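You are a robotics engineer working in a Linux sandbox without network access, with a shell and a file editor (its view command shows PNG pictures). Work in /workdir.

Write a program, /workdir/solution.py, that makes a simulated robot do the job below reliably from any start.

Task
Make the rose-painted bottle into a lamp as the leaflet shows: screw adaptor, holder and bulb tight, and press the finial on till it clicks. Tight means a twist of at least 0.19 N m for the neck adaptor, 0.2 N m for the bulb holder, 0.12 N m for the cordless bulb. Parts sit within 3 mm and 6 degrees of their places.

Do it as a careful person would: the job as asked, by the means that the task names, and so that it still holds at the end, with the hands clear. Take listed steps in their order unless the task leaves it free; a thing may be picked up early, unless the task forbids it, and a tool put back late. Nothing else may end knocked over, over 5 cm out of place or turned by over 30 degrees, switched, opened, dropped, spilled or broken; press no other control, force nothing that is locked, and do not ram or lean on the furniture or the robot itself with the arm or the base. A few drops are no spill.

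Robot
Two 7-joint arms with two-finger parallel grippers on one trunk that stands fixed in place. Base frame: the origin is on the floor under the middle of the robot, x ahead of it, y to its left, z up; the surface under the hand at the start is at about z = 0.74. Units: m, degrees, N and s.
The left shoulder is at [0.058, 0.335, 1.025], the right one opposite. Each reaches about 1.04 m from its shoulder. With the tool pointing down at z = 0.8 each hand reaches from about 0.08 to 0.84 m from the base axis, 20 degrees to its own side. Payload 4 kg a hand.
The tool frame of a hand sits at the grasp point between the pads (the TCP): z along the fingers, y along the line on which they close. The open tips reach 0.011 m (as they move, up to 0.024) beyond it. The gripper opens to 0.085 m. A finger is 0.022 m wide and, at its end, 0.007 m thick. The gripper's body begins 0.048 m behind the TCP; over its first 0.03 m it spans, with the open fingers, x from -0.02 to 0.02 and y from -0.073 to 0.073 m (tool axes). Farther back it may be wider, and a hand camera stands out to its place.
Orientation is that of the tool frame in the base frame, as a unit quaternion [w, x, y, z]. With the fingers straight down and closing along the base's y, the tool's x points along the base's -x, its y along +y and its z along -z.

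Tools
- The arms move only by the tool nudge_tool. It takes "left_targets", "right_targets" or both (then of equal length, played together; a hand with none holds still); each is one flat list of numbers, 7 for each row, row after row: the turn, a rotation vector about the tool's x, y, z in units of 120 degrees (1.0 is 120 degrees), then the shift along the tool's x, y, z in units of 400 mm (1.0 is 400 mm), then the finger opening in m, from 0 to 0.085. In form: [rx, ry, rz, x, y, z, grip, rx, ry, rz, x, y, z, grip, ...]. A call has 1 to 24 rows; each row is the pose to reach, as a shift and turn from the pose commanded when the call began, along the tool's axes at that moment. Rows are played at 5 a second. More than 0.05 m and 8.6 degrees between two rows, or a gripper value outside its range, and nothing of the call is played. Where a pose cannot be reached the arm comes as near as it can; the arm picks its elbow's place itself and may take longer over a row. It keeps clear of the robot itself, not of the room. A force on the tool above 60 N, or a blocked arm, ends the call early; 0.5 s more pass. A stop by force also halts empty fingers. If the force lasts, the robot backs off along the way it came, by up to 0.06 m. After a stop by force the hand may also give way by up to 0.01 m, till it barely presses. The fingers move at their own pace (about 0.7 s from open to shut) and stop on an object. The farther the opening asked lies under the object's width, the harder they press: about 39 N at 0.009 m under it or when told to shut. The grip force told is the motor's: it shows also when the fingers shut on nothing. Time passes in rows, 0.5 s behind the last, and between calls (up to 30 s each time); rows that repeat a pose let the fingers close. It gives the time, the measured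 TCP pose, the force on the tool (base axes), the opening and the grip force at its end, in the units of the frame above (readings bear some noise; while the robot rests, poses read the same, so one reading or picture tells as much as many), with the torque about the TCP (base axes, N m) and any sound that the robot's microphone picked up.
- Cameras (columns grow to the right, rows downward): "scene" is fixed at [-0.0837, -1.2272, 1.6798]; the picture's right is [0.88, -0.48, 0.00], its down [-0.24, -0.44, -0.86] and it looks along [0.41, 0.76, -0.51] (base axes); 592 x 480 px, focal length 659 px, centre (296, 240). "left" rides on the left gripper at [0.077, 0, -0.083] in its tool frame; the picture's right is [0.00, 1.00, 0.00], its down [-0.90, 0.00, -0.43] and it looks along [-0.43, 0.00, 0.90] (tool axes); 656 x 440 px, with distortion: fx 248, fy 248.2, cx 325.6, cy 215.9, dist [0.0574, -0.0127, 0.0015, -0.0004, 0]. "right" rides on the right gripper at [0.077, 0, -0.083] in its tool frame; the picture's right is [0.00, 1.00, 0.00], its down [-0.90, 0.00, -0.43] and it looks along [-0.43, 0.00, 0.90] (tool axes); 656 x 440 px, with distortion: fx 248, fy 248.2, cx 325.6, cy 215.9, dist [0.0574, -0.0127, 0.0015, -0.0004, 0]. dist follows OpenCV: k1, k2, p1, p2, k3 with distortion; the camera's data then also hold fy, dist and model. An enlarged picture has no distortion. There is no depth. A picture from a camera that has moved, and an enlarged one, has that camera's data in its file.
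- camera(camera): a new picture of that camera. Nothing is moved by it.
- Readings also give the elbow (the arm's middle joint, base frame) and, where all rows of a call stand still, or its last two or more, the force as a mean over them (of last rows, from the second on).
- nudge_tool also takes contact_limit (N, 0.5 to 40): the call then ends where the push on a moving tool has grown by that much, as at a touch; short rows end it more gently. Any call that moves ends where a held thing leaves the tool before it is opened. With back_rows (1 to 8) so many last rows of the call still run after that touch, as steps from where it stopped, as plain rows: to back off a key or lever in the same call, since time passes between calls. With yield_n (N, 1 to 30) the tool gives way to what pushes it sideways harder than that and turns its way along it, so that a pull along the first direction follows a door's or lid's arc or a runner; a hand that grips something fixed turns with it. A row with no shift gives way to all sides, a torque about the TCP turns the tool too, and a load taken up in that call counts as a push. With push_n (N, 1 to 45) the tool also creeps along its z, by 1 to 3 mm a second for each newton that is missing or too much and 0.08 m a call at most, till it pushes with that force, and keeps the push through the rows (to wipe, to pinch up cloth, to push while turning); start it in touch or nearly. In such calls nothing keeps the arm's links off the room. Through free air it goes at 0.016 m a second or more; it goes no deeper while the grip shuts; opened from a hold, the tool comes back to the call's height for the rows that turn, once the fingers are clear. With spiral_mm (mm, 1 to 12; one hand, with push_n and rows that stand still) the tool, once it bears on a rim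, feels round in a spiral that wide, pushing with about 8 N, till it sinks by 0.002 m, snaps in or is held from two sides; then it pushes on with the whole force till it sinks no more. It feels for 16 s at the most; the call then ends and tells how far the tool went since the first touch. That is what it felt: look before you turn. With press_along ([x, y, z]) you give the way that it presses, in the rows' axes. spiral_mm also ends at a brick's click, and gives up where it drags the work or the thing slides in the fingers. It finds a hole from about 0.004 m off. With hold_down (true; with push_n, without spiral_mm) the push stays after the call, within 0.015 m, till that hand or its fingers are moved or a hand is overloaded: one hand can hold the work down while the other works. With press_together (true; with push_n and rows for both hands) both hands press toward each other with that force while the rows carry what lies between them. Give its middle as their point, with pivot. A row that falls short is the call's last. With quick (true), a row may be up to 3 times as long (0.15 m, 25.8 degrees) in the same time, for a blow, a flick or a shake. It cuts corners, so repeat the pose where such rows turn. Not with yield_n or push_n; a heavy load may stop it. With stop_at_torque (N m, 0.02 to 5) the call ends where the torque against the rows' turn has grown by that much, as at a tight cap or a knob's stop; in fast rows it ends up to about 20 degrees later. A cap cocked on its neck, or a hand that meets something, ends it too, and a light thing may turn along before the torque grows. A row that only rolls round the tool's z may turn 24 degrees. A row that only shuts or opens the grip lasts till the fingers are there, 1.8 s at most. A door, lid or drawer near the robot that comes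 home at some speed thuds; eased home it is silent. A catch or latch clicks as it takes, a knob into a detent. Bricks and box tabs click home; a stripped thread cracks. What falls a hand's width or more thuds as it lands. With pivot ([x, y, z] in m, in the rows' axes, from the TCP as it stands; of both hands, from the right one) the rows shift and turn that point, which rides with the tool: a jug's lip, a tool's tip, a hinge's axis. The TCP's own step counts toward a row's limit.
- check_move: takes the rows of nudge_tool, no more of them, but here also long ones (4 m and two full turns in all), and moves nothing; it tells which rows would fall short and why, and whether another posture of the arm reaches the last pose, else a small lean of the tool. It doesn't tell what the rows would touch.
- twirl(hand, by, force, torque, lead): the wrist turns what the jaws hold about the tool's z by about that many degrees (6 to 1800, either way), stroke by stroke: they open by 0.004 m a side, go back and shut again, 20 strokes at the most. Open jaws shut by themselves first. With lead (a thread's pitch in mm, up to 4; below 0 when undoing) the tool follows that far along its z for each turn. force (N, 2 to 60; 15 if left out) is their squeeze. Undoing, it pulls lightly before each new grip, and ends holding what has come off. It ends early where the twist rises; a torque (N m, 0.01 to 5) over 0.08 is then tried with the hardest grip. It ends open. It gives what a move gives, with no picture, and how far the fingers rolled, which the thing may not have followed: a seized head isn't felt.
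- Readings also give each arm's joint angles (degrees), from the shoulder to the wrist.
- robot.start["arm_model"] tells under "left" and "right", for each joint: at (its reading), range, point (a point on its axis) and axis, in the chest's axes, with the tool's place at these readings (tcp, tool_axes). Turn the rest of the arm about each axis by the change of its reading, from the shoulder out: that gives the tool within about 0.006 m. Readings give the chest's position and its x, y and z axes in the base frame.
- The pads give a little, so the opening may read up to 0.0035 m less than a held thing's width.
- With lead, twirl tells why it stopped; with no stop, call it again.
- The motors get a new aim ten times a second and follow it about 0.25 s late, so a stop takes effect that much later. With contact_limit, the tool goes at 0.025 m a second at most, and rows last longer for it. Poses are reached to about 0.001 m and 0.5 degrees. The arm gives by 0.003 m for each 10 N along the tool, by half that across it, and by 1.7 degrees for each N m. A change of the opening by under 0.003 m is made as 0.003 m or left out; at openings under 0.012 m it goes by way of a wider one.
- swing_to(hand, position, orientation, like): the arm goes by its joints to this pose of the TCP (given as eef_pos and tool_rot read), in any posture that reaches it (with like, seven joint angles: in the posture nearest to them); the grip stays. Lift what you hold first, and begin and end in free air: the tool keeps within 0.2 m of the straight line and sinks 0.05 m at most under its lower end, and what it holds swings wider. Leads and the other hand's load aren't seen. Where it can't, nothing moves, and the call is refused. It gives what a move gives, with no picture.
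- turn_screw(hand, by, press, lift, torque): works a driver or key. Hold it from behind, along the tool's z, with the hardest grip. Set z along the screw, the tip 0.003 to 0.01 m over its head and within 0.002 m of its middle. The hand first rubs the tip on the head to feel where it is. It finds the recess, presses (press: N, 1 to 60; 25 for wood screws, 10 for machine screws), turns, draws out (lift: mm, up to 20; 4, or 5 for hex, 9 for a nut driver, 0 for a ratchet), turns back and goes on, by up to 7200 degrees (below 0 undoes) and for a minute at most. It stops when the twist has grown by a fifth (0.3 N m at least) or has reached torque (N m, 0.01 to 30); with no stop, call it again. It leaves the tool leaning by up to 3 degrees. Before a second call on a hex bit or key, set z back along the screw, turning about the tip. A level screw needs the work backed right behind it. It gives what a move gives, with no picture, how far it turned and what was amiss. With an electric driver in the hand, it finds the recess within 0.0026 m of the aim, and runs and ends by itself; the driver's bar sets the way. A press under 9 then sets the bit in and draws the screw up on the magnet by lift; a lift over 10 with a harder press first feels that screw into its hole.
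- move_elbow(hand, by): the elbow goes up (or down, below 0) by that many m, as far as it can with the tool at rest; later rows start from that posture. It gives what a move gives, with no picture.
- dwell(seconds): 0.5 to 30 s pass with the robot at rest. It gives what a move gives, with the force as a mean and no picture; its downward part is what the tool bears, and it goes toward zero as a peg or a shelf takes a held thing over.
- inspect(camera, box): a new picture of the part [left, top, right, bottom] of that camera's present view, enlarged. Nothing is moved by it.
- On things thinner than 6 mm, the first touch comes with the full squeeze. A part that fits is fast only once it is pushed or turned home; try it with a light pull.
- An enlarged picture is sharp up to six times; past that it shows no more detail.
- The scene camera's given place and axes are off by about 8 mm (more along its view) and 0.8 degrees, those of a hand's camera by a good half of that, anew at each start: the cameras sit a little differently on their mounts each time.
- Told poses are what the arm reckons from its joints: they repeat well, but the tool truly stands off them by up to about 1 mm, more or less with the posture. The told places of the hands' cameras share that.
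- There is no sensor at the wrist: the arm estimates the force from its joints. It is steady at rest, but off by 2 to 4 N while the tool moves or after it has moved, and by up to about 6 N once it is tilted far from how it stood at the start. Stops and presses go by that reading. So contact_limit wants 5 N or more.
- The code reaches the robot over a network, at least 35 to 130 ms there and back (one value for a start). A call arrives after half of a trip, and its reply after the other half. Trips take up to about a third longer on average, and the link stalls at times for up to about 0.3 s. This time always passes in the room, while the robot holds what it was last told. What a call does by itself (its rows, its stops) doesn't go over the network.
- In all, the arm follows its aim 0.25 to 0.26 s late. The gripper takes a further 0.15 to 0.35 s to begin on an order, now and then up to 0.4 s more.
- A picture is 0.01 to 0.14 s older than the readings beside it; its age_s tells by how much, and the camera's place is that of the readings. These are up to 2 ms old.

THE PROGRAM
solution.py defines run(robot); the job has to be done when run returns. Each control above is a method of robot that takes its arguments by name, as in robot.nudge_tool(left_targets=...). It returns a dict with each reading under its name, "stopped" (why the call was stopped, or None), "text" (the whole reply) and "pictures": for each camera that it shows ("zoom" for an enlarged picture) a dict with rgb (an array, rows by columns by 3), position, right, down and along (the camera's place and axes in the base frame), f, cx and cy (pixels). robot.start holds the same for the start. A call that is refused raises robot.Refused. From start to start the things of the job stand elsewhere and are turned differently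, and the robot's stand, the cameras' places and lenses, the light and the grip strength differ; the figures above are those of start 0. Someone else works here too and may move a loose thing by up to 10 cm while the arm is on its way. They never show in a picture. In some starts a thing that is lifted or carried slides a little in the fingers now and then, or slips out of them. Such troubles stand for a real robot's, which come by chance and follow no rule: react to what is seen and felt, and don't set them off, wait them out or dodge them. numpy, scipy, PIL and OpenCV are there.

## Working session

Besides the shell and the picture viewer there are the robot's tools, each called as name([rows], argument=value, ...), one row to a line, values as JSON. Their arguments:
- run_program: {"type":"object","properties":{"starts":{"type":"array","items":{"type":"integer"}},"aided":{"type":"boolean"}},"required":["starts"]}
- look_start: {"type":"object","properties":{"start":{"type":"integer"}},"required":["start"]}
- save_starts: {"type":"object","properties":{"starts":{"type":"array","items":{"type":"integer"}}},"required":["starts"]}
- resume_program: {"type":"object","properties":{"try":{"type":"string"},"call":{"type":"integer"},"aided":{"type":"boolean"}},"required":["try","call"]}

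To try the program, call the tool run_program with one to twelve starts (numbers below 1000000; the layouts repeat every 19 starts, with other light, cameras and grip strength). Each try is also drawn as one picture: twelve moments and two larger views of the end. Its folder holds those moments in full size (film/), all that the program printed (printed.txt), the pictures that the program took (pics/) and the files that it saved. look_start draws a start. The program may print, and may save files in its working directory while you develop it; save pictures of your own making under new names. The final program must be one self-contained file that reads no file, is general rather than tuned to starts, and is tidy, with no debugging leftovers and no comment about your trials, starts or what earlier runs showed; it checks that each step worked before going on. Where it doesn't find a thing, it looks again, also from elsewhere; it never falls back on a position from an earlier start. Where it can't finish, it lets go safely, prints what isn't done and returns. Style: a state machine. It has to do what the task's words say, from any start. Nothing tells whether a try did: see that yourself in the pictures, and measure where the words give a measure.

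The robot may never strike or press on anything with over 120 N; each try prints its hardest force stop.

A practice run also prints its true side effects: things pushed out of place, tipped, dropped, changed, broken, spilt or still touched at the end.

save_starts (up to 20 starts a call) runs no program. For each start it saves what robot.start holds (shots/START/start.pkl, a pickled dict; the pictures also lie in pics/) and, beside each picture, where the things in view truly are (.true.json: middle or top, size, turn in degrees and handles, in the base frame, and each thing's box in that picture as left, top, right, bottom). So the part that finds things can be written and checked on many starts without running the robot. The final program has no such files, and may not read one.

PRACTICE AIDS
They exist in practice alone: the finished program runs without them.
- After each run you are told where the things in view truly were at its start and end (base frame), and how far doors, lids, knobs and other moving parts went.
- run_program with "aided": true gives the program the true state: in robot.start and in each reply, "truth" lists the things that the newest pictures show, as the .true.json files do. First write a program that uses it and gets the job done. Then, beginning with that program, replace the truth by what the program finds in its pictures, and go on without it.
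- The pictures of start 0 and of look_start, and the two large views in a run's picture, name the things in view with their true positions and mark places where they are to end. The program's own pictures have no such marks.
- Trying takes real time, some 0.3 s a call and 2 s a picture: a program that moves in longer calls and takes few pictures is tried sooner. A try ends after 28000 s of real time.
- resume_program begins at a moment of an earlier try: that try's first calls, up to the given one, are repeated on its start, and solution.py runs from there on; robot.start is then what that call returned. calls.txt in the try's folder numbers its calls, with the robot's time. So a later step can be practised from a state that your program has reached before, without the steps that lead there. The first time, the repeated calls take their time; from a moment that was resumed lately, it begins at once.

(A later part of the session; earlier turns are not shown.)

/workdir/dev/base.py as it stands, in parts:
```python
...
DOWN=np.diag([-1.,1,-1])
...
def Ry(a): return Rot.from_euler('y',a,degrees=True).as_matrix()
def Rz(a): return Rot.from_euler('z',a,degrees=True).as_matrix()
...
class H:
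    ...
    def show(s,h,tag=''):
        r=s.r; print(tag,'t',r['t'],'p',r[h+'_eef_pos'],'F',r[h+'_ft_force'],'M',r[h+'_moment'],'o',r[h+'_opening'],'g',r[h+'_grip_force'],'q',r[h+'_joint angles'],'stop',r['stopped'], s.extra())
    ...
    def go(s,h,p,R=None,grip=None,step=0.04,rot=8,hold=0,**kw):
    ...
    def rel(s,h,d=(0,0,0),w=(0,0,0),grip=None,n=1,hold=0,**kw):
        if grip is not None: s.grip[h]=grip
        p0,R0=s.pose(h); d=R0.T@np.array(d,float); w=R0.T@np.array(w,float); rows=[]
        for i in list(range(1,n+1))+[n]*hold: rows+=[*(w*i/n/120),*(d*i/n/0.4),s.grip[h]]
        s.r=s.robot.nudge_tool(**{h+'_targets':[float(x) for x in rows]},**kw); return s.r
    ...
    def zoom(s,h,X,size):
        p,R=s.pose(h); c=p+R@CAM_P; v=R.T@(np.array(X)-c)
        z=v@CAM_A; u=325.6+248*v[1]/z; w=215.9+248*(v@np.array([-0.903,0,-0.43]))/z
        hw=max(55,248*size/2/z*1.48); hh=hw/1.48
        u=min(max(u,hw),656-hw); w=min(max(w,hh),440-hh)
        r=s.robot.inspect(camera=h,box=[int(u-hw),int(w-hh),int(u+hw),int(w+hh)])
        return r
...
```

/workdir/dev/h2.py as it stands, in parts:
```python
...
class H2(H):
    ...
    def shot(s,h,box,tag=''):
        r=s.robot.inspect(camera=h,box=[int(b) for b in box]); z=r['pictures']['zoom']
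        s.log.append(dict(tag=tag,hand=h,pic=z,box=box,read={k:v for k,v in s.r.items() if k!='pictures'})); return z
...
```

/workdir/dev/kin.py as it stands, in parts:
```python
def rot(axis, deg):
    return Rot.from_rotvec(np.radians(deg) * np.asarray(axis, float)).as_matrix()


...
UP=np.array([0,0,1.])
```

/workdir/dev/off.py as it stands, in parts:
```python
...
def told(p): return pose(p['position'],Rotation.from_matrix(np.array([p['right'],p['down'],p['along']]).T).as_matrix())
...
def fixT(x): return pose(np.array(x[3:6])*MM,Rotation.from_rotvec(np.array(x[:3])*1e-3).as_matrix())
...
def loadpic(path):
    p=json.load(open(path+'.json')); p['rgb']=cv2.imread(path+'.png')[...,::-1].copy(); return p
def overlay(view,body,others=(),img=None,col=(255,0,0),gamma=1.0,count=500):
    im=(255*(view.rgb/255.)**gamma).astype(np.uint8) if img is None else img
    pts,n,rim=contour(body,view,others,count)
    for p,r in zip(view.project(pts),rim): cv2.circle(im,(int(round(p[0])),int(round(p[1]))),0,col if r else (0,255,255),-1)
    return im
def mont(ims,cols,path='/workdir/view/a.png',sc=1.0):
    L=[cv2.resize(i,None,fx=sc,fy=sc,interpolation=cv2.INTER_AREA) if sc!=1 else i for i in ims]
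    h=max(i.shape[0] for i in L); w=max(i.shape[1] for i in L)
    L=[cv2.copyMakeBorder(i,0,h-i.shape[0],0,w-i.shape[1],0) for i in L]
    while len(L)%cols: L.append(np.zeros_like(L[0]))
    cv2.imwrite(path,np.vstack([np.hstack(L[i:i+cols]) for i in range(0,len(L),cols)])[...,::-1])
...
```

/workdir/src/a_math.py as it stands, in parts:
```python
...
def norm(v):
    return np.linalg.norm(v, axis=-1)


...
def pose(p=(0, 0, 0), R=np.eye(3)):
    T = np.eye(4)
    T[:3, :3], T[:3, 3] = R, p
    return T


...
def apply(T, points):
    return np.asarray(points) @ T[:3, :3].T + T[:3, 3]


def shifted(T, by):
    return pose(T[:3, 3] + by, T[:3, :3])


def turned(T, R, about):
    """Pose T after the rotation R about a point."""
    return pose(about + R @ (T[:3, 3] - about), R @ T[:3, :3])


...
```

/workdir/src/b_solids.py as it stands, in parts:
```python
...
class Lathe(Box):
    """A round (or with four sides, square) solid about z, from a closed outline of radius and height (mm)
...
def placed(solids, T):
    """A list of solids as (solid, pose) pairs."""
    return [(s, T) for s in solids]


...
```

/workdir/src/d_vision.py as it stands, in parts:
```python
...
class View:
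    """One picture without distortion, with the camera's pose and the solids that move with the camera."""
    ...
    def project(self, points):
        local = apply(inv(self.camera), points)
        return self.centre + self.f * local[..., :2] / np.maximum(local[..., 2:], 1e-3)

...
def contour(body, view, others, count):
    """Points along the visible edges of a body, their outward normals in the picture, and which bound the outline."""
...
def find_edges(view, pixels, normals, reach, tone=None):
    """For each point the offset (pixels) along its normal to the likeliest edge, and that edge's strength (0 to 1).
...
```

View /workdir/view/a.png

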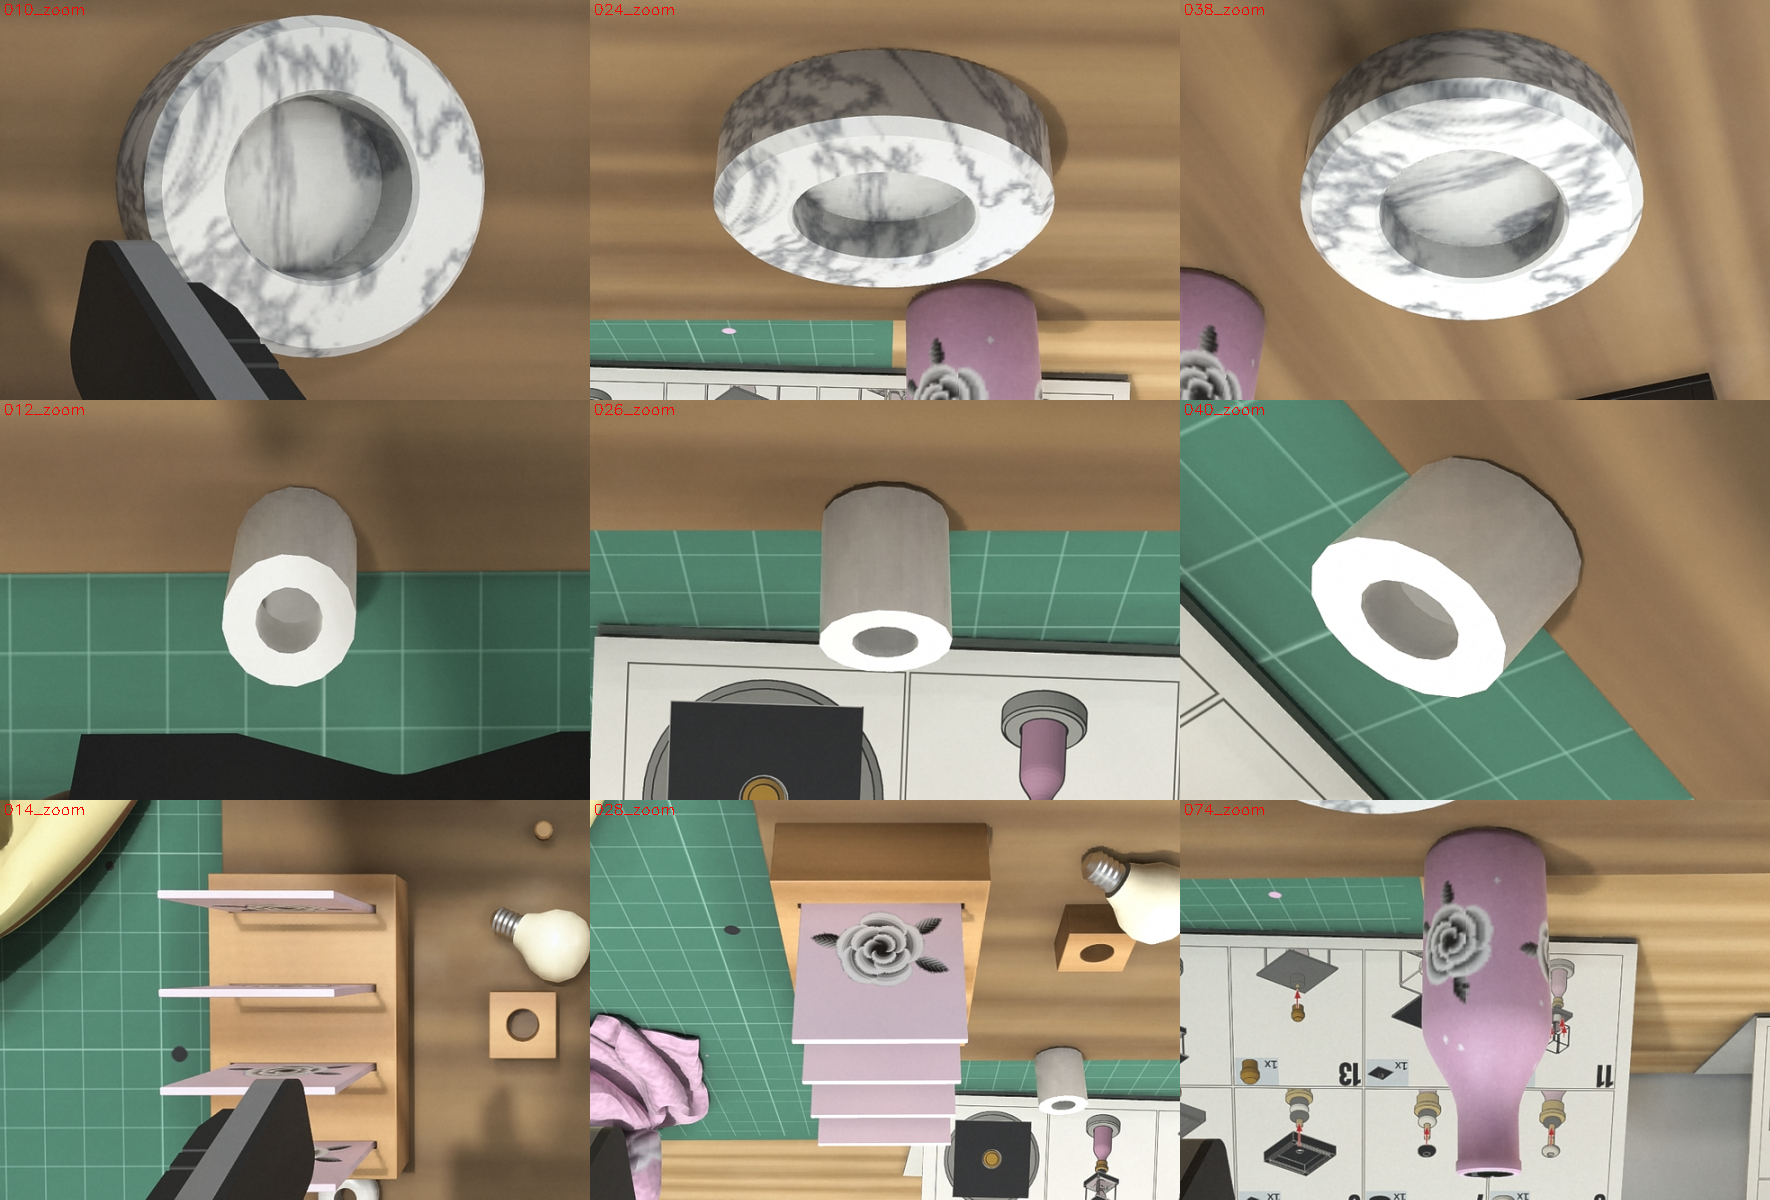

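View /workdir/view/b.png

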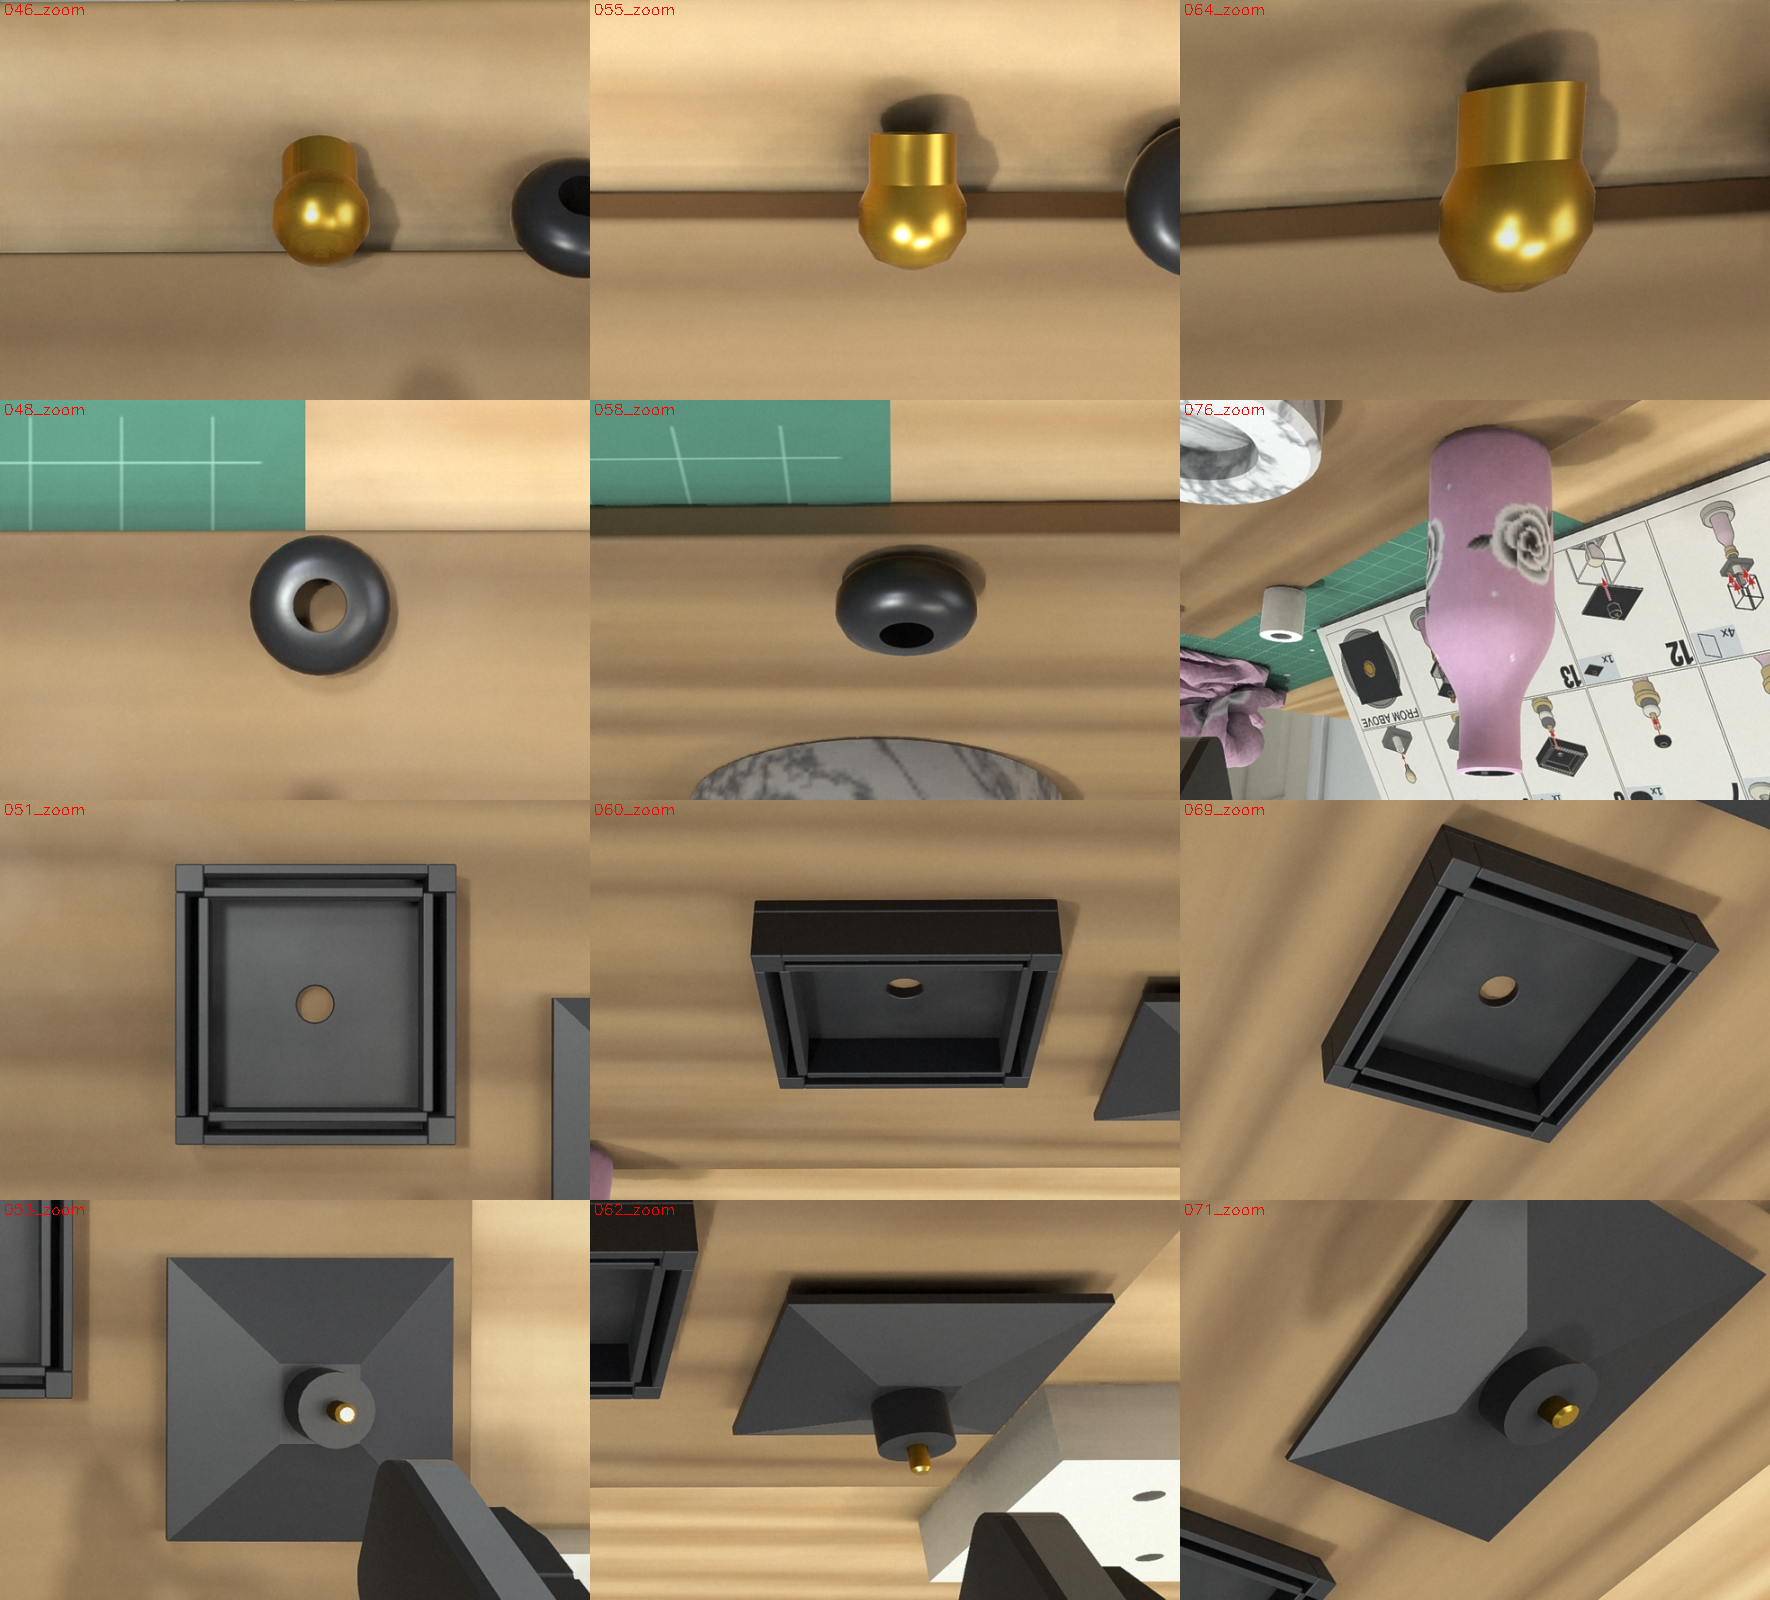

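```bash
cd /workdir && cat > dev/prof.py <<'EOF'
exec(open('/workdir/dev/off.py').read())
FIX={'right':fixT([-2.68,10.71,-1.91,-1.69,3.90,0.43]),'left':fixT([1.69,-6.97,4.16,-2.68,0.55,-3.36])}
def V(n):
    p=loadpic(f'/workdir/runs/005_start0/pics/{n:03d}_zoom'); h='right' if n<44 else 'left'
    return View(p,told(p)@FIX[h])
def shape(make,x0,T,views,free=None,slack=(.01,.01,.01),tilt=(1e-3,1e-3,1e-3),it=5,reach=2,lam=1.0):
    """joint fit of pose and shape"""
    x=np.array(x0,float); free=list(range(len(x))) if free is None else free
    for k in range(it):
        f=fit(placed(make(x),np.eye(4)),T,views,slack,tilt,reach=(3 if k==0 else 1)*MM); T=f.pose
        rows=[]
        body=make(x)
        for v in views:
            eye=apply(inv(T),v.camera[:3,3])
            pts,nrm,rim=contour(placed(body,T),v,[],600)
            px=v.project(pts); loc=apply(inv(v.camera),pts); sc=v.f/loc[:,2]
            w=np.maximum(1.2,(reach*0.5**k)*MM*sc)
            off,st=find_edges(v,px,nrm,w)
            lever=np.c_[nrm,-(nrm*loc[:,:2]).sum(1)/loc[:,2]]@v.camera[:3,:3].T*sc[:,None]
            # nearest corner displacement
            J=[]
            L=apply(inv(T),pts)
            def allc(b):
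                out=[]
                for s in b:
                    if hasattr(s,'corners'):
                        c=s.corners; t=np.linspace(0,1,25)[:-1,None,None,None]
                        out.append((c+(np.roll(c,-1,0)-c)*t).reshape(-1,3)); out.append((c+(np.roll(c,-1,1)-c)*(t if s.square else t[::8])).reshape(-1,3))
                    else:
                        for kk,si,sj in itertools.product(range(3),(0,1),(0,1)):
                            a=s.low.copy(); a[(kk+1)%3]=(s.low,s.high)[si][(kk+1)%3]; a[(kk+2)%3]=(s.low,s.high)[sj][(kk+2)%3]; b_=a.copy(); b_[kk]=s.high[kk]
                            out.append(a+(b_-a)*np.linspace(0,1,40)[:,None])
                return np.concatenate(out)
            from scipy.spatial import cKDTree
            C=allc(body); idx=cKDTree(C).query(L)[1]
            for j in free:
                y=x.copy(); y[j]+=0.01
                d=(allc(make(y))-C)[idx]/0.01
                J.append(((d@T[:3,:3].T)*lever).sum(1))
            rows.append(np.c_[lever,np.cross(pts-T[:3,3],lever),np.array(J).T,off,st,w,sc])
        rows=np.concatenate(rows); J=rows[:,:-4]; off,st,w,sc=rows[:,-4:].T
        prior=np.diag(1/np.r_[np.broadcast_to(slack,3),np.radians(np.broadcast_to(tilt,3)),np.ones(len(free))*lam]**2)
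        step=np.zeros(J.shape[1])
        for s in (1,0.7,0.5):
            W=st/(1+((off-J@step)/(s*w))**2)**2/4
            H=J.T@(J*W[:,None])+prior; step=np.linalg.solve(H,J.T@(W*off))
        T=shifted(turned(T,rot(step[3:6],np.degrees(norm(step[3:6]))),T[:3,3]),step[:3]); x[free]+=step[6:]
    print('x',x.round(2).tolist(),'sd',np.sqrt(np.diag(np.linalg.inv(H)))[6:].round(2).tolist())
    print('T',T[:3,3],T[:3,2],'score',round(f.score,2))
    return x,T,[overlay(v,placed(make(x),T),gamma=0.7) for v in views]
EOF
cat > dev/p1.py <<'EOF'
exec(open('/workdir/dev/prof.py').read())
ims=[]
print('dish'); x,T,i=shape(lambda x:[Lathe([(x[0],0),(x[1],0),(x[1],x[2]),(x[0],x[2])])],[5.5,21,9],pose((.45,-.186,.749)),[V(3),V(17),V(31)]); ims+=i
print('holder'); x,T,i=shape(lambda x:[Lathe([(0,0),(x[1],0),(x[1],x[2]),(x[0],x[2]),(x[0],x[3]),(0,x[3])])],[7.5,15,34,22],pose((.727,-.157,.749)),[V(12),V(26),V(40)]); ims+=i
print('foot'); x,T,i=shape(lambda x:[Lathe([(0,0),(x[0],0),(x[0],x[1]),(x[2],x[3]),(x[4],x[3]),(x[5],x[6]),(x[5],x[7]),(0,x[7])],64)],[55,25,51,28,31.5,29.7,26.5,8],pose((.585,.045,.749)),[V(10),V(24),V(38)]); ims+=i
mont(ims,3,sc=0.9)
EOF
time python dev/p1.py
```

```text
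dish
x [5.41, 20.7, 6.83] sd [0.04, 0.02, 0.07]
T [ 0.4506 -0.1845  0.7496] [ 0. -0.  1.] score 0.67
holder
x [7.25, 14.58, 32.32, 20.54] sd [0.05, 0.03, 0.09, 0.27]
T [ 0.724  -0.1552  0.7506] [-0.  0.  1.] score 0.55
foot
x [54.14, 23.31, 51.72, 25.85, 29.6, 29.29, 25.54, 5.72] sd [0.09, 0.29, 0.34, 0.26, 0.41, 0.06, 0.17, 0.27]
T [0.5861 0.0471 0.7484] [-0.  0.  1.] score 0.55
real	0m1.800s
user	0m1.954s
sys	0m0.048s
```

View /workdir/view/a.png

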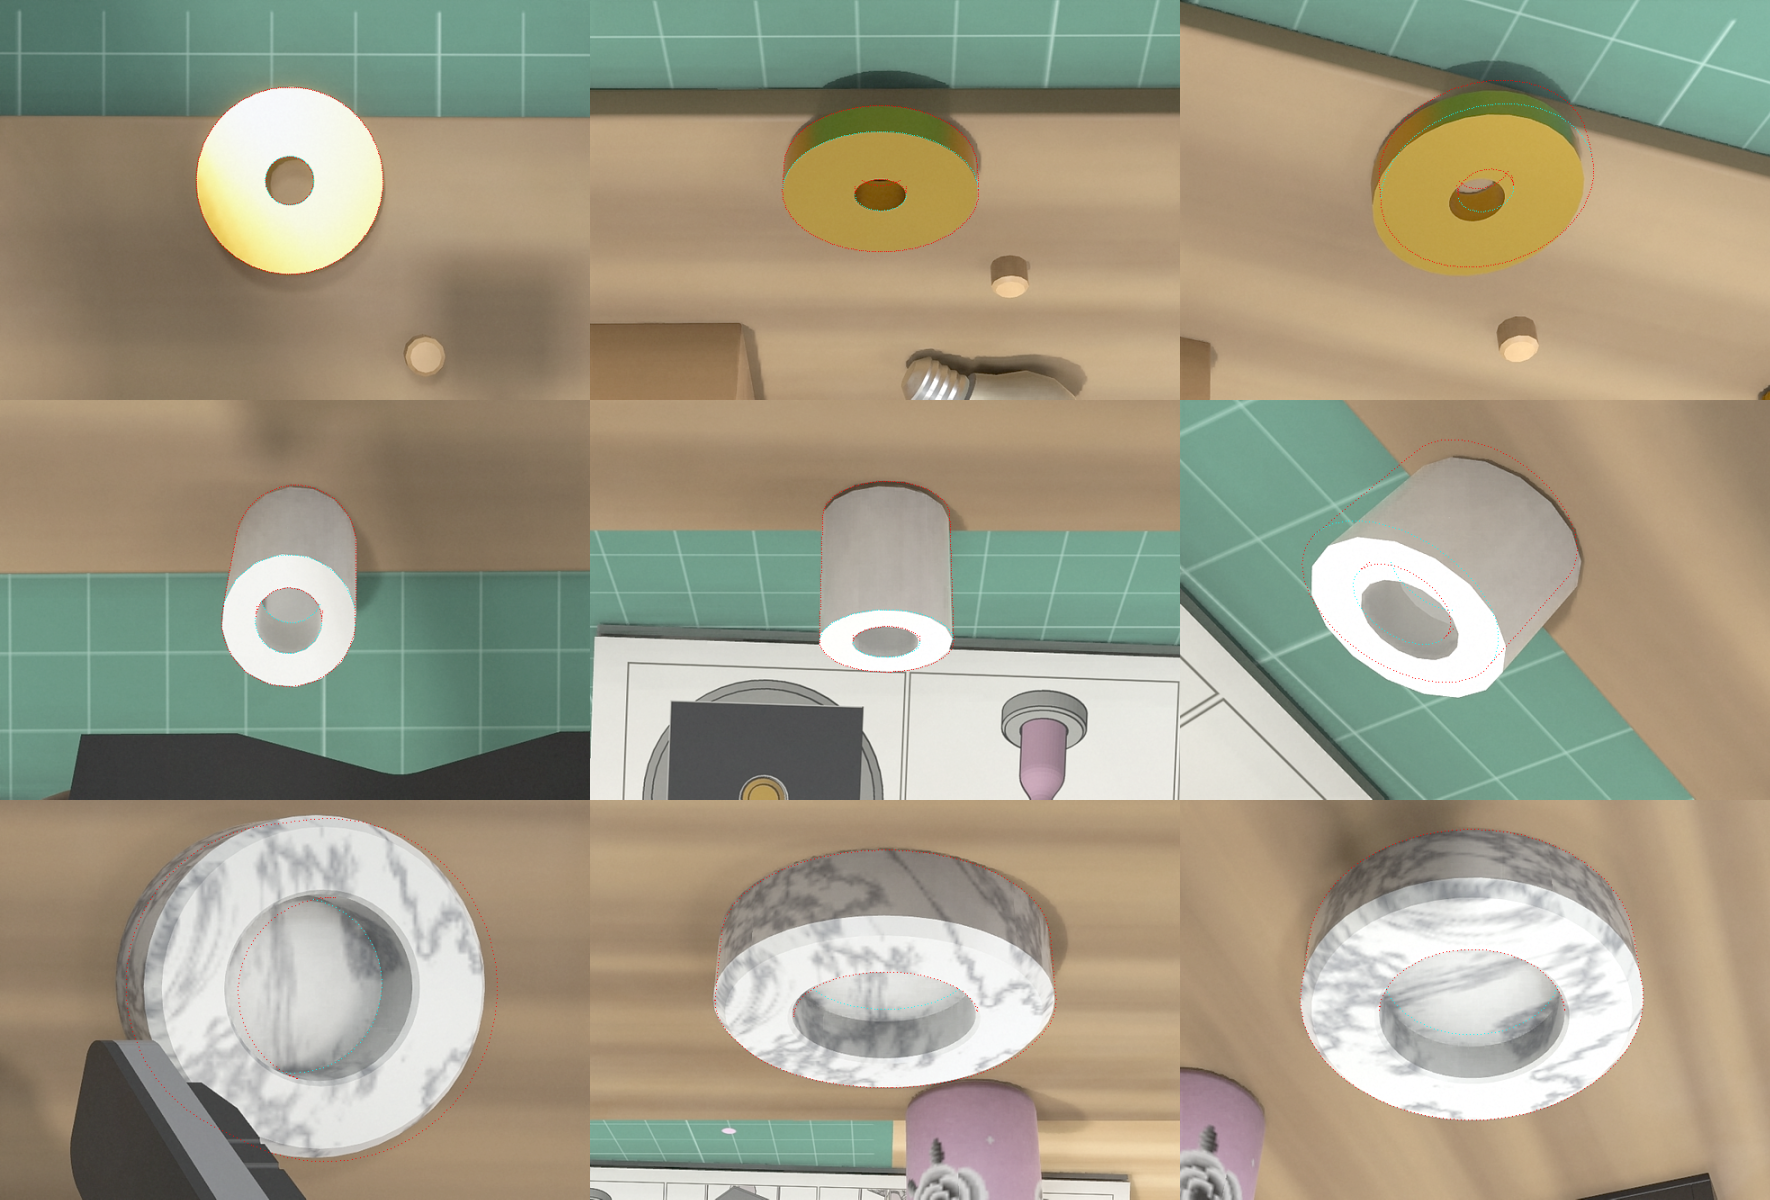

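```bash
cd /workdir && cat dev/ba_off.py; cat runs/005_start0/pics/031_zoom.json; cat runs/005_start0/pics/000_right.json; cat runs/006_start0/pics/000_right.json; python - <<'EOF'
import cv2,numpy as np
a=cv2.imread('/workdir/runs/005_start0/pics/000_right.png').astype(int);b=cv2.imread('/workdir/runs/006_start0/pics/000_right.png').astype(int)
print(np.abs(a-b).mean())
EOF
```

```text
exec(open('dev/base.py').read())
import pickle,sys
from scipy.optimize import least_squares
log=pickle.load(open(sys.argv[1],'rb'))
for hand in ('right','left'):
    V=[l for l in log if l['tag']=='ba' and l['hand']==hand]
    sift=cv2.SIFT_create(1500,contrastThreshold=0.015)
    F=[sift.detectAndCompute(cv2.cvtColor(v['pic']['rgb'],cv2.COLOR_RGB2GRAY),None) for v in V]
    def rays(i,uv):
        p=V[i]['pic']; return np.c_[(uv[:,0]-p['cx'])/p['f'],(uv[:,1]-p['cy'])/p['f'],np.ones(len(uv))]
    Rc=[np.array([v['pic'][k] for k in('right','down','along')]).T for v in V]; Pc=[v['pic']['position'] for v in V]
    Rc=[Rot.from_matrix(r).as_matrix() for r in Rc]
    I=[];J=[];A=[];B=[]
    bf=cv2.BFMatcher()
    for i in range(len(V)):
        for j in range(i):
            m=[a for a,b in bf.knnMatch(F[i][1],F[j][1],k=2) if a.distance<0.7*b.distance]
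            if len(m)<8: continue
            a=rays(i,np.array([F[i][0][k.queryIdx].pt for k in m])+0.0); b=rays(j,np.array([F[j][0][k.trainIdx].pt for k in m])+0.0)
            I+=[i]*len(m);J+=[j]*len(m);A+=list(a);B+=list(b)
    I=np.array(I);J=np.array(J);A=np.array(A);B=np.array(B);Rc=np.array(Rc);Pc=np.array(Pc)
    def res(x,extra=None):
        R=Rc@Rot.from_rotvec(x[:3]*1e-3).as_matrix(); P=Pc+Rc@(x[3:6]*1e-3)
        if extra is not None: P=P+extra
        s=np.array([1+x[6]*1e-3]*2+[1])
        a=np.einsum('nij,nj->ni',R[I],A*s); b=np.einsum('nij,nj->ni',R[J],B*s)
        n=np.cross(a,b); nn=np.linalg.norm(n,axis=1)
        return ((P[I]-P[J])*n).sum(1)/np.maximum(nn,0.2)*1e3
    x=np.zeros(7); ok=np.abs(res(x))<15
    for sc in (3,1,0.3):
        r=least_squares(lambda x:np.r_[res(x)[ok],x[6]*10],x,loss='cauchy',f_scale=sc); x=r.x
    e=res(x); ok=np.abs(e)<1.5
    print(hand,len(V),len(I),ok.sum(),x,'median abs',np.median(np.abs(e[ok])))
    r=least_squares(lambda x:res(x)[ok],x,loss='cauchy',f_scale=0.3); print('free f',r.x,np.median(np.abs(r.fun)))
    r=least_squares(lambda y:np.r_[res(y[:7],y[7:].reshape(-1,3)*1e-3)[ok],y[7:]*0.5],np.r_[r.x,np.zeros(3*len(V))],loss='cauchy',f_scale=0.3); print('free pos',r.x[:7],np.median(np.abs(r.fun[:ok.sum()]))); print(r.x[7:].reshape(-1,3).T.round(2))
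    print('eef offs', np.array([ (np.array(v['read'][hand+'_eef_pos'])-(Pc[i]+Rc[i]@np.array([[0,1,0],[-0.9030,0,-0.4296],[-0.4296,0,0.9030]])@np.array([-0.0768,0,0.0824])))*1e3 for i,v in enumerate(V)]).T.round(1))
{"position": [0.2855, -0.2894, 0.9658], "right": [-0.2519, 0.9672, -0.0331], "down": [0.5139, 0.1628, 0.8422], "along": [0.8201, 0.1951, -0.538], "f": 1496.6, "cx": -26.5, "cy": 651.6, "age_s": 0.035}{"position": [0.3564, -0.1551, 1.1848], "right": [0.0007, 1.0, 0.0004], "down": [0.9027, -0.0008, 0.4303], "along": [0.4303, 0.0, -0.9027], "f": 248.0, "cx": 325.6, "cy": 215.9, "fy": 248.2, "dist": [0.0574, -0.0127, 0.0015, -0.0004, 0], "model": "radial", "age_s": 0.037}{"position": [0.3564, -0.1551, 1.1848], "right": [0.0007, 1.0, 0.0004], "down": [0.9027, -0.0008, 0.4303], "along": [0.4303, 0.0, -0.9027], "f": 248.0, "cx": 325.6, "cy": 215.9, "fy": 248.2, "dist": [0.0574, -0.0127, 0.0015, -0.0004, 0], "model": "radial", "age_s": 0.037}0.0
```

```bash
cd /workdir && cat > dev/p2.py <<'EOF'
exec(open('/workdir/dev/prof.py').read())
def V0(n):
    p=loadpic(f'/workdir/runs/005_start0/pics/{n:03d}_zoom'); return View(p,told(p))
dish=[Lathe([(5.5,0),(21,0),(21,7),(5.5,7)])]
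holder=[Lathe([(0,0),(14.8,0),(14.8,34),(7.4,34),(7.4,22),(0,22)])]
foot=[Lathe([(0,0),(55,0),(55,25),(52,28),(31,28),(29.7,26.5),(29.7,8),(0,8)],64)]
for name,b,p,ns in [('dish',dish,(.45,-.186,.749),(3,17,31)),('holder',holder,(.727,-.157,.749),(12,26,40)),('foot',foot,(.585,.045,.749),(10,24,38))]:
  for n in ns:
    for lab,v in (('told',V0(n)),('fix',V(n))):
        f=fit(placed(b,np.eye(4)),pose(p),[v],.02,1e-3,reach=6*MM,passes=12)
        d=f.pose[:3,3]-p
        print(name,n,lab,(d*1e3).round(1),'cam',(v.camera[:3,:3].T@d*1e3).round(1),'loc',apply(inv(v.camera),p).round(3),round(f.score,2))
EOF
time python dev/p2.py
```

```text
dish 3 told [-4.1 -0.  -3.3] cam [ 0.  -4.1  3.3] loc [-0.001 -0.     0.303] 0.97
dish 3 fix [ 0.6  1.5 -3.7] cam [1.5 0.6 3.7] loc [-0.002 -0.005  0.303] 0.97
dish 17 told [ 2.1 -0.1 -6.6] cam [-0.1 -4.1  5.6] loc [-0.005 -0.01   0.284] 0.87
dish 17 fix [ 4.9  1.3 -2.9] cam [1.2 0.5 5.7] loc [-0.006 -0.015  0.283] 0.88
dish 31 told [ 3.5  0.5 -6.2] cam [-0.2 -3.3  6.3] loc [ 0.066 -0.081  0.272] 0.86
dish 31 fix [ 5.3  2.1 -2.1] cam [0.7 1.3 5.9] loc [ 0.065 -0.086  0.272] 0.86
holder 12 told [-6.2 -0.2  9.2] cam [-0.2 -6.  -9.4] loc [-0.02   0.166  0.328] 0.23
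holder 12 fix [-0.8  1.7 -3.9] cam [ 1.6 -0.9  3.9] loc [-0.022  0.161  0.328] 0.71
holder 26 told [ 1.4  0.1 -7.6] cam [ 0.1 -5.9  4.9] loc [ 0.001 -0.016  0.308] 0.72
holder 26 fix [ 3.   1.6 -3.1] cam [ 1.6 -1.3  4.1] loc [-0.001 -0.021  0.307] 0.7
holder 40 told [-0.9 -0.2 -4. ] cam [ 0.8 -3.2  2.4] loc [-0.17  -0.093  0.254] 0.67
holder 40 fix [ 0.4  4.9 -2.4] cam [1.3 1.6 5. ] loc [-0.17  -0.098  0.252] 0.72
foot 10 told [ -3.7   1.4 -11.8] cam [ 1.4 -3.9 11.7] loc [0.183 0.029 0.324] 0.63
foot 10 fix [ 0.5  2.  -8.2] cam [1.9 0.4 8.3] loc [0.181 0.025 0.326] 0.66
foot 24 told [  5.3  -0.4 -10.1] cam [-0.3 -6.2  9.6] loc [-0.001 -0.011  0.34 ] 0.71
foot 24 fix [ 7.7  1.6 -6. ] cam [ 1.5 -1.4  9.7] loc [-0.003 -0.016  0.34 ] 0.75
foot 38 told [  3.6   3.3 -10.5] cam [-2.2 -4.4 10.5] loc [ 0.002 -0.01   0.344] 0.72
foot 38 fix [ 3.   7.3 -7.2] cam [-0.4  0.4 10.7] loc [-0.    -0.015  0.344] 0.75
real	0m0.978s
user	0m1.141s
sys	0m0.036s
```

```bash
cd /workdir && cat runs/005_start0/calls.txt | cut -c1-150 | head -45; cat > dev/p3.py <<'EOF'
exec(open('/workdir/dev/p2.py').read().split("for name,b,p,ns")[0])
from scipy.optimize import least_squares
M=[]
sets=[('dish',dish,(.45,-.186,.749),(3,17,31),.007),('holder',holder,(.727,-.157,.749),(12,26,40),.034),('foot',foot,(.585,.045,.749),(10,24,38),.028)]
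for k,(name,b,p,ns,top) in enumerate(sets):
  for n in ns:
    v=V(n); f=fit(placed(b,np.eye(4)),pose(p),[v],.02,1e-3,reach=6*MM,passes=12)
    M.append((k,V0(n).camera,apply(inv(v.camera),f.pose[:3,3]+top*UP*0.7)))
def res(x,ff):
    F=fixT(x[:6]); r=[]
    for k,C,loc in M:
        P=np.array(sets[k][2])+sets[k][4]*0.7*UP+x[7+4*k:10+4*k]*MM
        l=apply(inv(C@F),P); s=1+x[6]*1e-3
        r+=list((l[:2]/l[2]*s-loc[:2]/loc[2])*l[2]*1e3)+[(l[2]/s-loc[2]*(1+x[10+4*k]*1e-3))*1e3*0.3]
    return np.r_[r,x[6]*ff,x[:6]*0.01]
for ff in (10,0.001):
    r=least_squares(res,np.zeros(19),args=(ff,)); print(r.x[:7].round(2)); print(r.x[7:].reshape(3,4).round(1)); print(r.fun[:27].reshape(9,3).round(2).T)
EOF
python dev/p3.py
```

```text
1 1.6 s nudge_tool
2 3.5 s nudge_tool
3 3.6 s inspect
4 5.2 s nudge_tool
5 5.2 s inspect
6 7.0 s nudge_tool
7 7.0 s inspect
8 8.0 s nudge_tool
9 8.1 s inspect
10 8.8 s nudge_tool
11 8.9 s inspect
12 9.7 s nudge_tool
13 9.7 s inspect
14 13.9 s nudge_tool
15 14.0 s inspect
16 15.6 s nudge_tool
17 15.6 s inspect
18 17.4 s nudge_tool
19 17.4 s inspect
20 19.6 s nudge_tool
21 19.6 s inspect
22 22.0 s nudge_tool
23 22.0 s inspect
24 24.4 s nudge_tool
25 24.5 s inspect
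26 27.6 s nudge_tool
27 27.6 s inspect
28 30.9 s nudge_tool
29 31.0 s inspect
30 32.9 s nudge_tool
31 33.0 s inspect
32 34.9 s nudge_tool
33 35.0 s inspect
34 36.5 s nudge_tool
35 36.6 s inspect
36 37.8 s nudge_tool
37 37.9 s inspect
38 40.2 s nudge_tool
39 42.4 s nudge_tool
40 42.4 s inspect
41 44.8 s nudge_tool
42 44.8 s inspect
43 47.8 s nudge_tool
44 47.8 s inspect
45 49.3 s nudge_tool
[-6.6   9.21 -4.14 -0.51  3.2  -6.14 -0.  ]
[[ 1.1  2.1  0.3  6.3]
 [ 2.9  2.4 -2.5 20.9]
 [ 0.5  2.3 -1.  -4.8]]
[[-0.17  0.13  0.04 -0.02 -0.02 -0.02  0.06  0.06 -0.05]
 [ 0.03 -0.03  0.07 -0.03 -0.01  0.02 -0.03  0.12 -0.14]
 [ 0.18 -0.09 -0.1  -0.12 -0.01  0.16  0.2  -0.16 -0.03]]
[ -3.47   7.35  -4.01   0.21   4.11  -2.18 -13.41]
[[ 1.   2.3  0.4  6. ]
 [ 2.6  2.5 -2.4 19.9]
 [ 0.4  2.4 -1.2 -3.4]]
[[-0.15  0.11  0.04  0.01  0.01 -0.04  0.    0.05 -0.04]
 [ 0.05 -0.    0.04 -0.05  0.01 -0.02 -0.03  0.09 -0.08]
 [ 0.22 -0.11 -0.13 -0.15  0.01  0.17  0.07 -0.12  0.05]]
```

```bash
cd /workdir && cat > dev/x.sh <<'EOF'
#!/bin/bash
cd /workdir; { echo 'import numpy as np'; echo 'UP=np.array([0,0,1.])'; cat dev/base.py dev/kin.py dev/h2.py; cat "$@"; } > solution.py
EOF
chmod +x dev/x.sh; cat > dev/m1.py <<'EOF'
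def tr(h,name):
    for t in h.r.get('truth',[]) if isinstance(h.r.get('truth',[]),list) else []:
        if name in t['name']: print('   ',t['name'],t['centre'],t['yaw'],t['tilt'])
def see(h,cam='scene',names=()):
    r=h.robot.camera(camera=cam); T=r.get('truth',[])
    if isinstance(T,dict): T=sum([v if isinstance(v,list) else [] for v in T.values()],[])
    for t in T:
        if any(n in t['name'] for n in names): print('   ',t['name'],t['centre'],t['yaw'],t['tilt'])
def run(robot):
    h=H2(robot)
    L,R='left','right'
    h.go(R,[0.40,-0.25,1.05],DOWN)
    h.go(L,[0.716,0.084,0.97],DOWN,grip=0.05)
    h.go(L,[0.716,0.084,0.893],DOWN); h.show(L,'at neck')
    h.rel(L,grip=0.0,n=1,hold=3); h.show(L,'grip')
    h.go(L,[0.716,0.084,0.94]); h.r=robot.dwell(seconds=0.5); h.show(L,'lifted')
    h.go(L,[0.585,0.045,0.93]); see(h,'scene',['bottle','foot'])
    h.zoom(L,[0.585,0.045,0.78],0.12)
    h.rel(L,(0,0,-0.04),n=8,contact_limit=6); h.show(L,'down')
    see(h,'scene',['bottle','foot'])
    h.rel(L,n=6,push_n=10,spiral_mm=4); h.show(L,'spiral')
    see(h,'scene',['bottle','foot'])
    h.rel(L,w=(0,0,-30),n=5,stop_at_torque=0.3); h.show(L,'turn'); see(h,'scene',['bottle','foot'])
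    h.rel(L,grip=0.05,n=1,hold=2); h.rel(L,(0,0,0.1),n=3); h.go(L,[0.45,0.3,1.05],DOWN)
    see(h,'scene',['bottle','foot','adaptor'])
    # adaptor
    a=np.array([np.cos(np.radians(-2)),np.sin(np.radians(-2)),0]); c=np.array([0.455,-0.079,0.756])
    cap=c-0.0315*a
    Rg=Rz(-2)@DOWN
    h.go(R,cap+[0,0,0.08],Rg,grip=0.06); h.zoom(R,c,0.1)
    h.go(R,cap+[0,0,0.012],Rg); h.show(R,'at cap')
    h.rel(R,grip=0.0,n=1,hold=3); h.show(R,'grip')
    h.go(R,cap+[0,0,0.2]); h.shot(R,[216,170,436,400])
    Rp=Rz(30)@Ry(-87)@DOWN
    h.go(R,[0.585-0.012*0.866,0.045-0.012*0.5,0.93],Rp); h.show(R,'over neck')
    h.shot(R,[216,200,436,430]); see(h,'scene',['bottle','foot','adaptor'])
EOF
dev/x.sh dev/m1.py
```

```text
(no output)
```

run_program(starts=[0], aided=true)

```text
start 0: the program ran to its end; ended at 53 s after 28 calls; force stops 0; side effects: lamp adaptor is still touched; picture: runs/011_start0/film.png
truly, at the start (base frame, m): lamp foot middle [0.585, 0.045, 0.763], turned -90.0 degrees; lamp bottle middle [0.716, 0.084, 0.824], turned 62.0 degrees; brass dish middle [0.45, -0.186, 0.753], turned 21.0 degrees; wooden bead middle [0.451, 0.053, 0.755], turned 43.0 degrees; wooden bead middle [0.67, -0.251, 0.755], turned -93.0 degrees; wooden bead middle [0.428, 0.355, 0.751], turned -107.0 degrees; shade base middle [0.573, 0.235, 0.758], turned -90.0 degrees; shade panel middle [0.531, -0.265, 0.796], turned -90.0 degrees; shade panel middle [0.567, -0.265, 0.796], turned -90.0 degrees; shade panel middle [0.603, -0.265, 0.796], turned -90.0 degrees; shade panel middle [0.639, -0.265, 0.796], turned -90.0 degrees; shade roof middle [0.615, 0.35, 0.769], turned -90.0 degrees; neck adaptor middle [0.455, -0.079, 0.756], turned -92.0 degrees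; bulb holder middle [0.727, -0.157, 0.766], turned 51.0 degrees; cordless bulb middle [0.543, -0.157, 0.762], turned -142.0 degrees; finial middle [0.425, 0.3, 0.754], turned 179.0 degrees
truly, at the end (base frame, m): lamp foot middle [0.585, 0.045, 0.763], turned -90.0 degrees; lamp bottle middle [0.585, 0.046, 0.836], turned 45.0 degrees; brass dish middle [0.45, -0.186, 0.753], turned 21.0 degrees; wooden bead middle [0.451, 0.053, 0.755], turned 43.0 degrees; wooden bead middle [0.67, -0.251, 0.755], turned -93.0 degrees; wooden bead middle [0.428, 0.355, 0.751], turned -108.0 degrees; shade base middle [0.573, 0.235, 0.758], turned -90.0 degrees; shade panel middle [0.531, -0.265, 0.796], turned -90.0 degrees; shade panel middle [0.567, -0.265, 0.796], turned -90.0 degrees; shade panel middle [0.603, -0.265, 0.796], turned -90.0 degrees; shade panel middle [0.639, -0.265, 0.796], turned -90.0 degrees; shade roof middle [0.615, 0.35, 0.769], turned -90.0 degrees; neck adaptor middle [0.589, 0.047, 0.962], turned -105.0 degrees; bulb holder middle [0.727, -0.157, 0.766], turned 51.0 degrees; cordless bulb middle [0.543, -0.157, 0.762], turned -142.0 degrees; finial middle [0.425, 0.3, 0.754], turned 178.0 degrees
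at neck t 6.2 p [0.7153, 0.0838, 0.8917] F [-0.9, -1.0, 0.4] M [0.11, -0.08, 0.01] o 0.0504 g 0.1 q [13.9, 70.3, -47.2, 21.3, 43.9, 94.6, 150.6] stop None []
grip t 8.2 p [0.7166, 0.084, 0.8941] F [-2.5, -0.5, 2.9] M [0.2, -0.21, 0.11] o 0.0263 g 38.7 q [14.1, 70.3, -47.1, 20.5, 43.9, 94.9, 150.9] stop None []
lifted t 10.2 p [0.7153, 0.0838, 0.938] F [-1.3, -0.5, -1.7] M [0.0, -0.29, -0.05] o 0.0263 g 39.2 q [19.1, 71.4, -45.4, 5.3, 44.3, 104.7, 157.0] stop None []
    lamp foot [0.585, 0.045, 0.763] -90.0 0
    lamp bottle [0.586, 0.045, 0.861] 63.0 0
down t 14.1 p [0.5851, 0.0451, 0.906] F [-0.8, 0.3, 1.4] M [0.06, -0.37, 0.05] o 0.0263 g 38.9 q [7.4, 54.8, -51.2, 62.7, 40.6, 78.9, 127.7] stop stopped in row 7 (left hand): the force on the tool changed by as much as was asked; the commanded pose now lies on the row's line, as far along as the tool got ["stopped in row 7 (left hand): the force on the tool changed by as much as was asked; the commanded pose now lies on the row's line, as far along as the tool got"]
    lamp foot [0.585, 0.045, 0.763] -90.0 0
    lamp bottle [0.586, 0.045, 0.836] 63.0 0
spiral t 31.4 p [0.5857, 0.0454, 0.9062] F [-4.4, -0.8, 6.7] M [0.12, -0.27, 0.07] o 0.0263 g 38.6 q [7.6, 54.6, -50.4, 62.4, 39.7, 78.6, 128.6] stop None ['the left tool went since the first touch: [0.0008, 0.0002, 0.0004]']
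    lamp foot [0.585, 0.045, 0.763] -90.0 0
    lamp bottle [0.586, 0.045, 0.836] 67.0 0
turn t 33.4 p [0.5867, 0.0455, 0.906] F [-2.4, -1.0, 5.4] M [-0.03, -0.13, 0.02] o 0.0256 g 39.4 q [6.1, 56.6, -55.6, 62.1, 44.0, 80.7, 156.2] stop None []
    lamp foot [0.585, 0.045, 0.763] -90.0 0
    lamp bottle [0.585, 0.046, 0.836] 45.0 0
    lamp foot [0.585, 0.045, 0.763] -90.0 0
    lamp bottle [0.585, 0.046, 0.836] 45.0 0
    neck adaptor [0.455, -0.079, 0.756] -92.0 93
at cap t 43.0 p [0.4233, -0.0787, 0.7693] F [1.4, 1.0, 1.3] M [-0.01, 0.21, 0.09] o 0.0605 g 0.0 q [17.3, 43.8, -25.5, 106.8, 30.0, 35.8, 116.5] stop None []
grip t 44.9 p [0.4236, -0.0779, 0.7717] F [2.2, 3.0, 4.7] M [-0.32, 0.35, 0.09] o 0.0349 g 38.0 q [17.2, 43.5, -25.7, 106.8, 30.0, 35.8, 116.7] stop None []
over neck t 52.5 p [0.5737, 0.0375, 0.9306] F [0.9, 2.2, 2.7] M [-0.36, 0.99, -0.11] o 0.0349 g 38.3 q [45.5, 56.0, 6.2, 128.4, 168.2, 90.1, -5.8] stop None []
    lamp foot [0.585, 0.045, 0.763] -90.0 0
    lamp bottle [0.585, 0.046, 0.836] 45.0 0
    neck adaptor [0.589, 0.047, 0.962] -105.0 6
```

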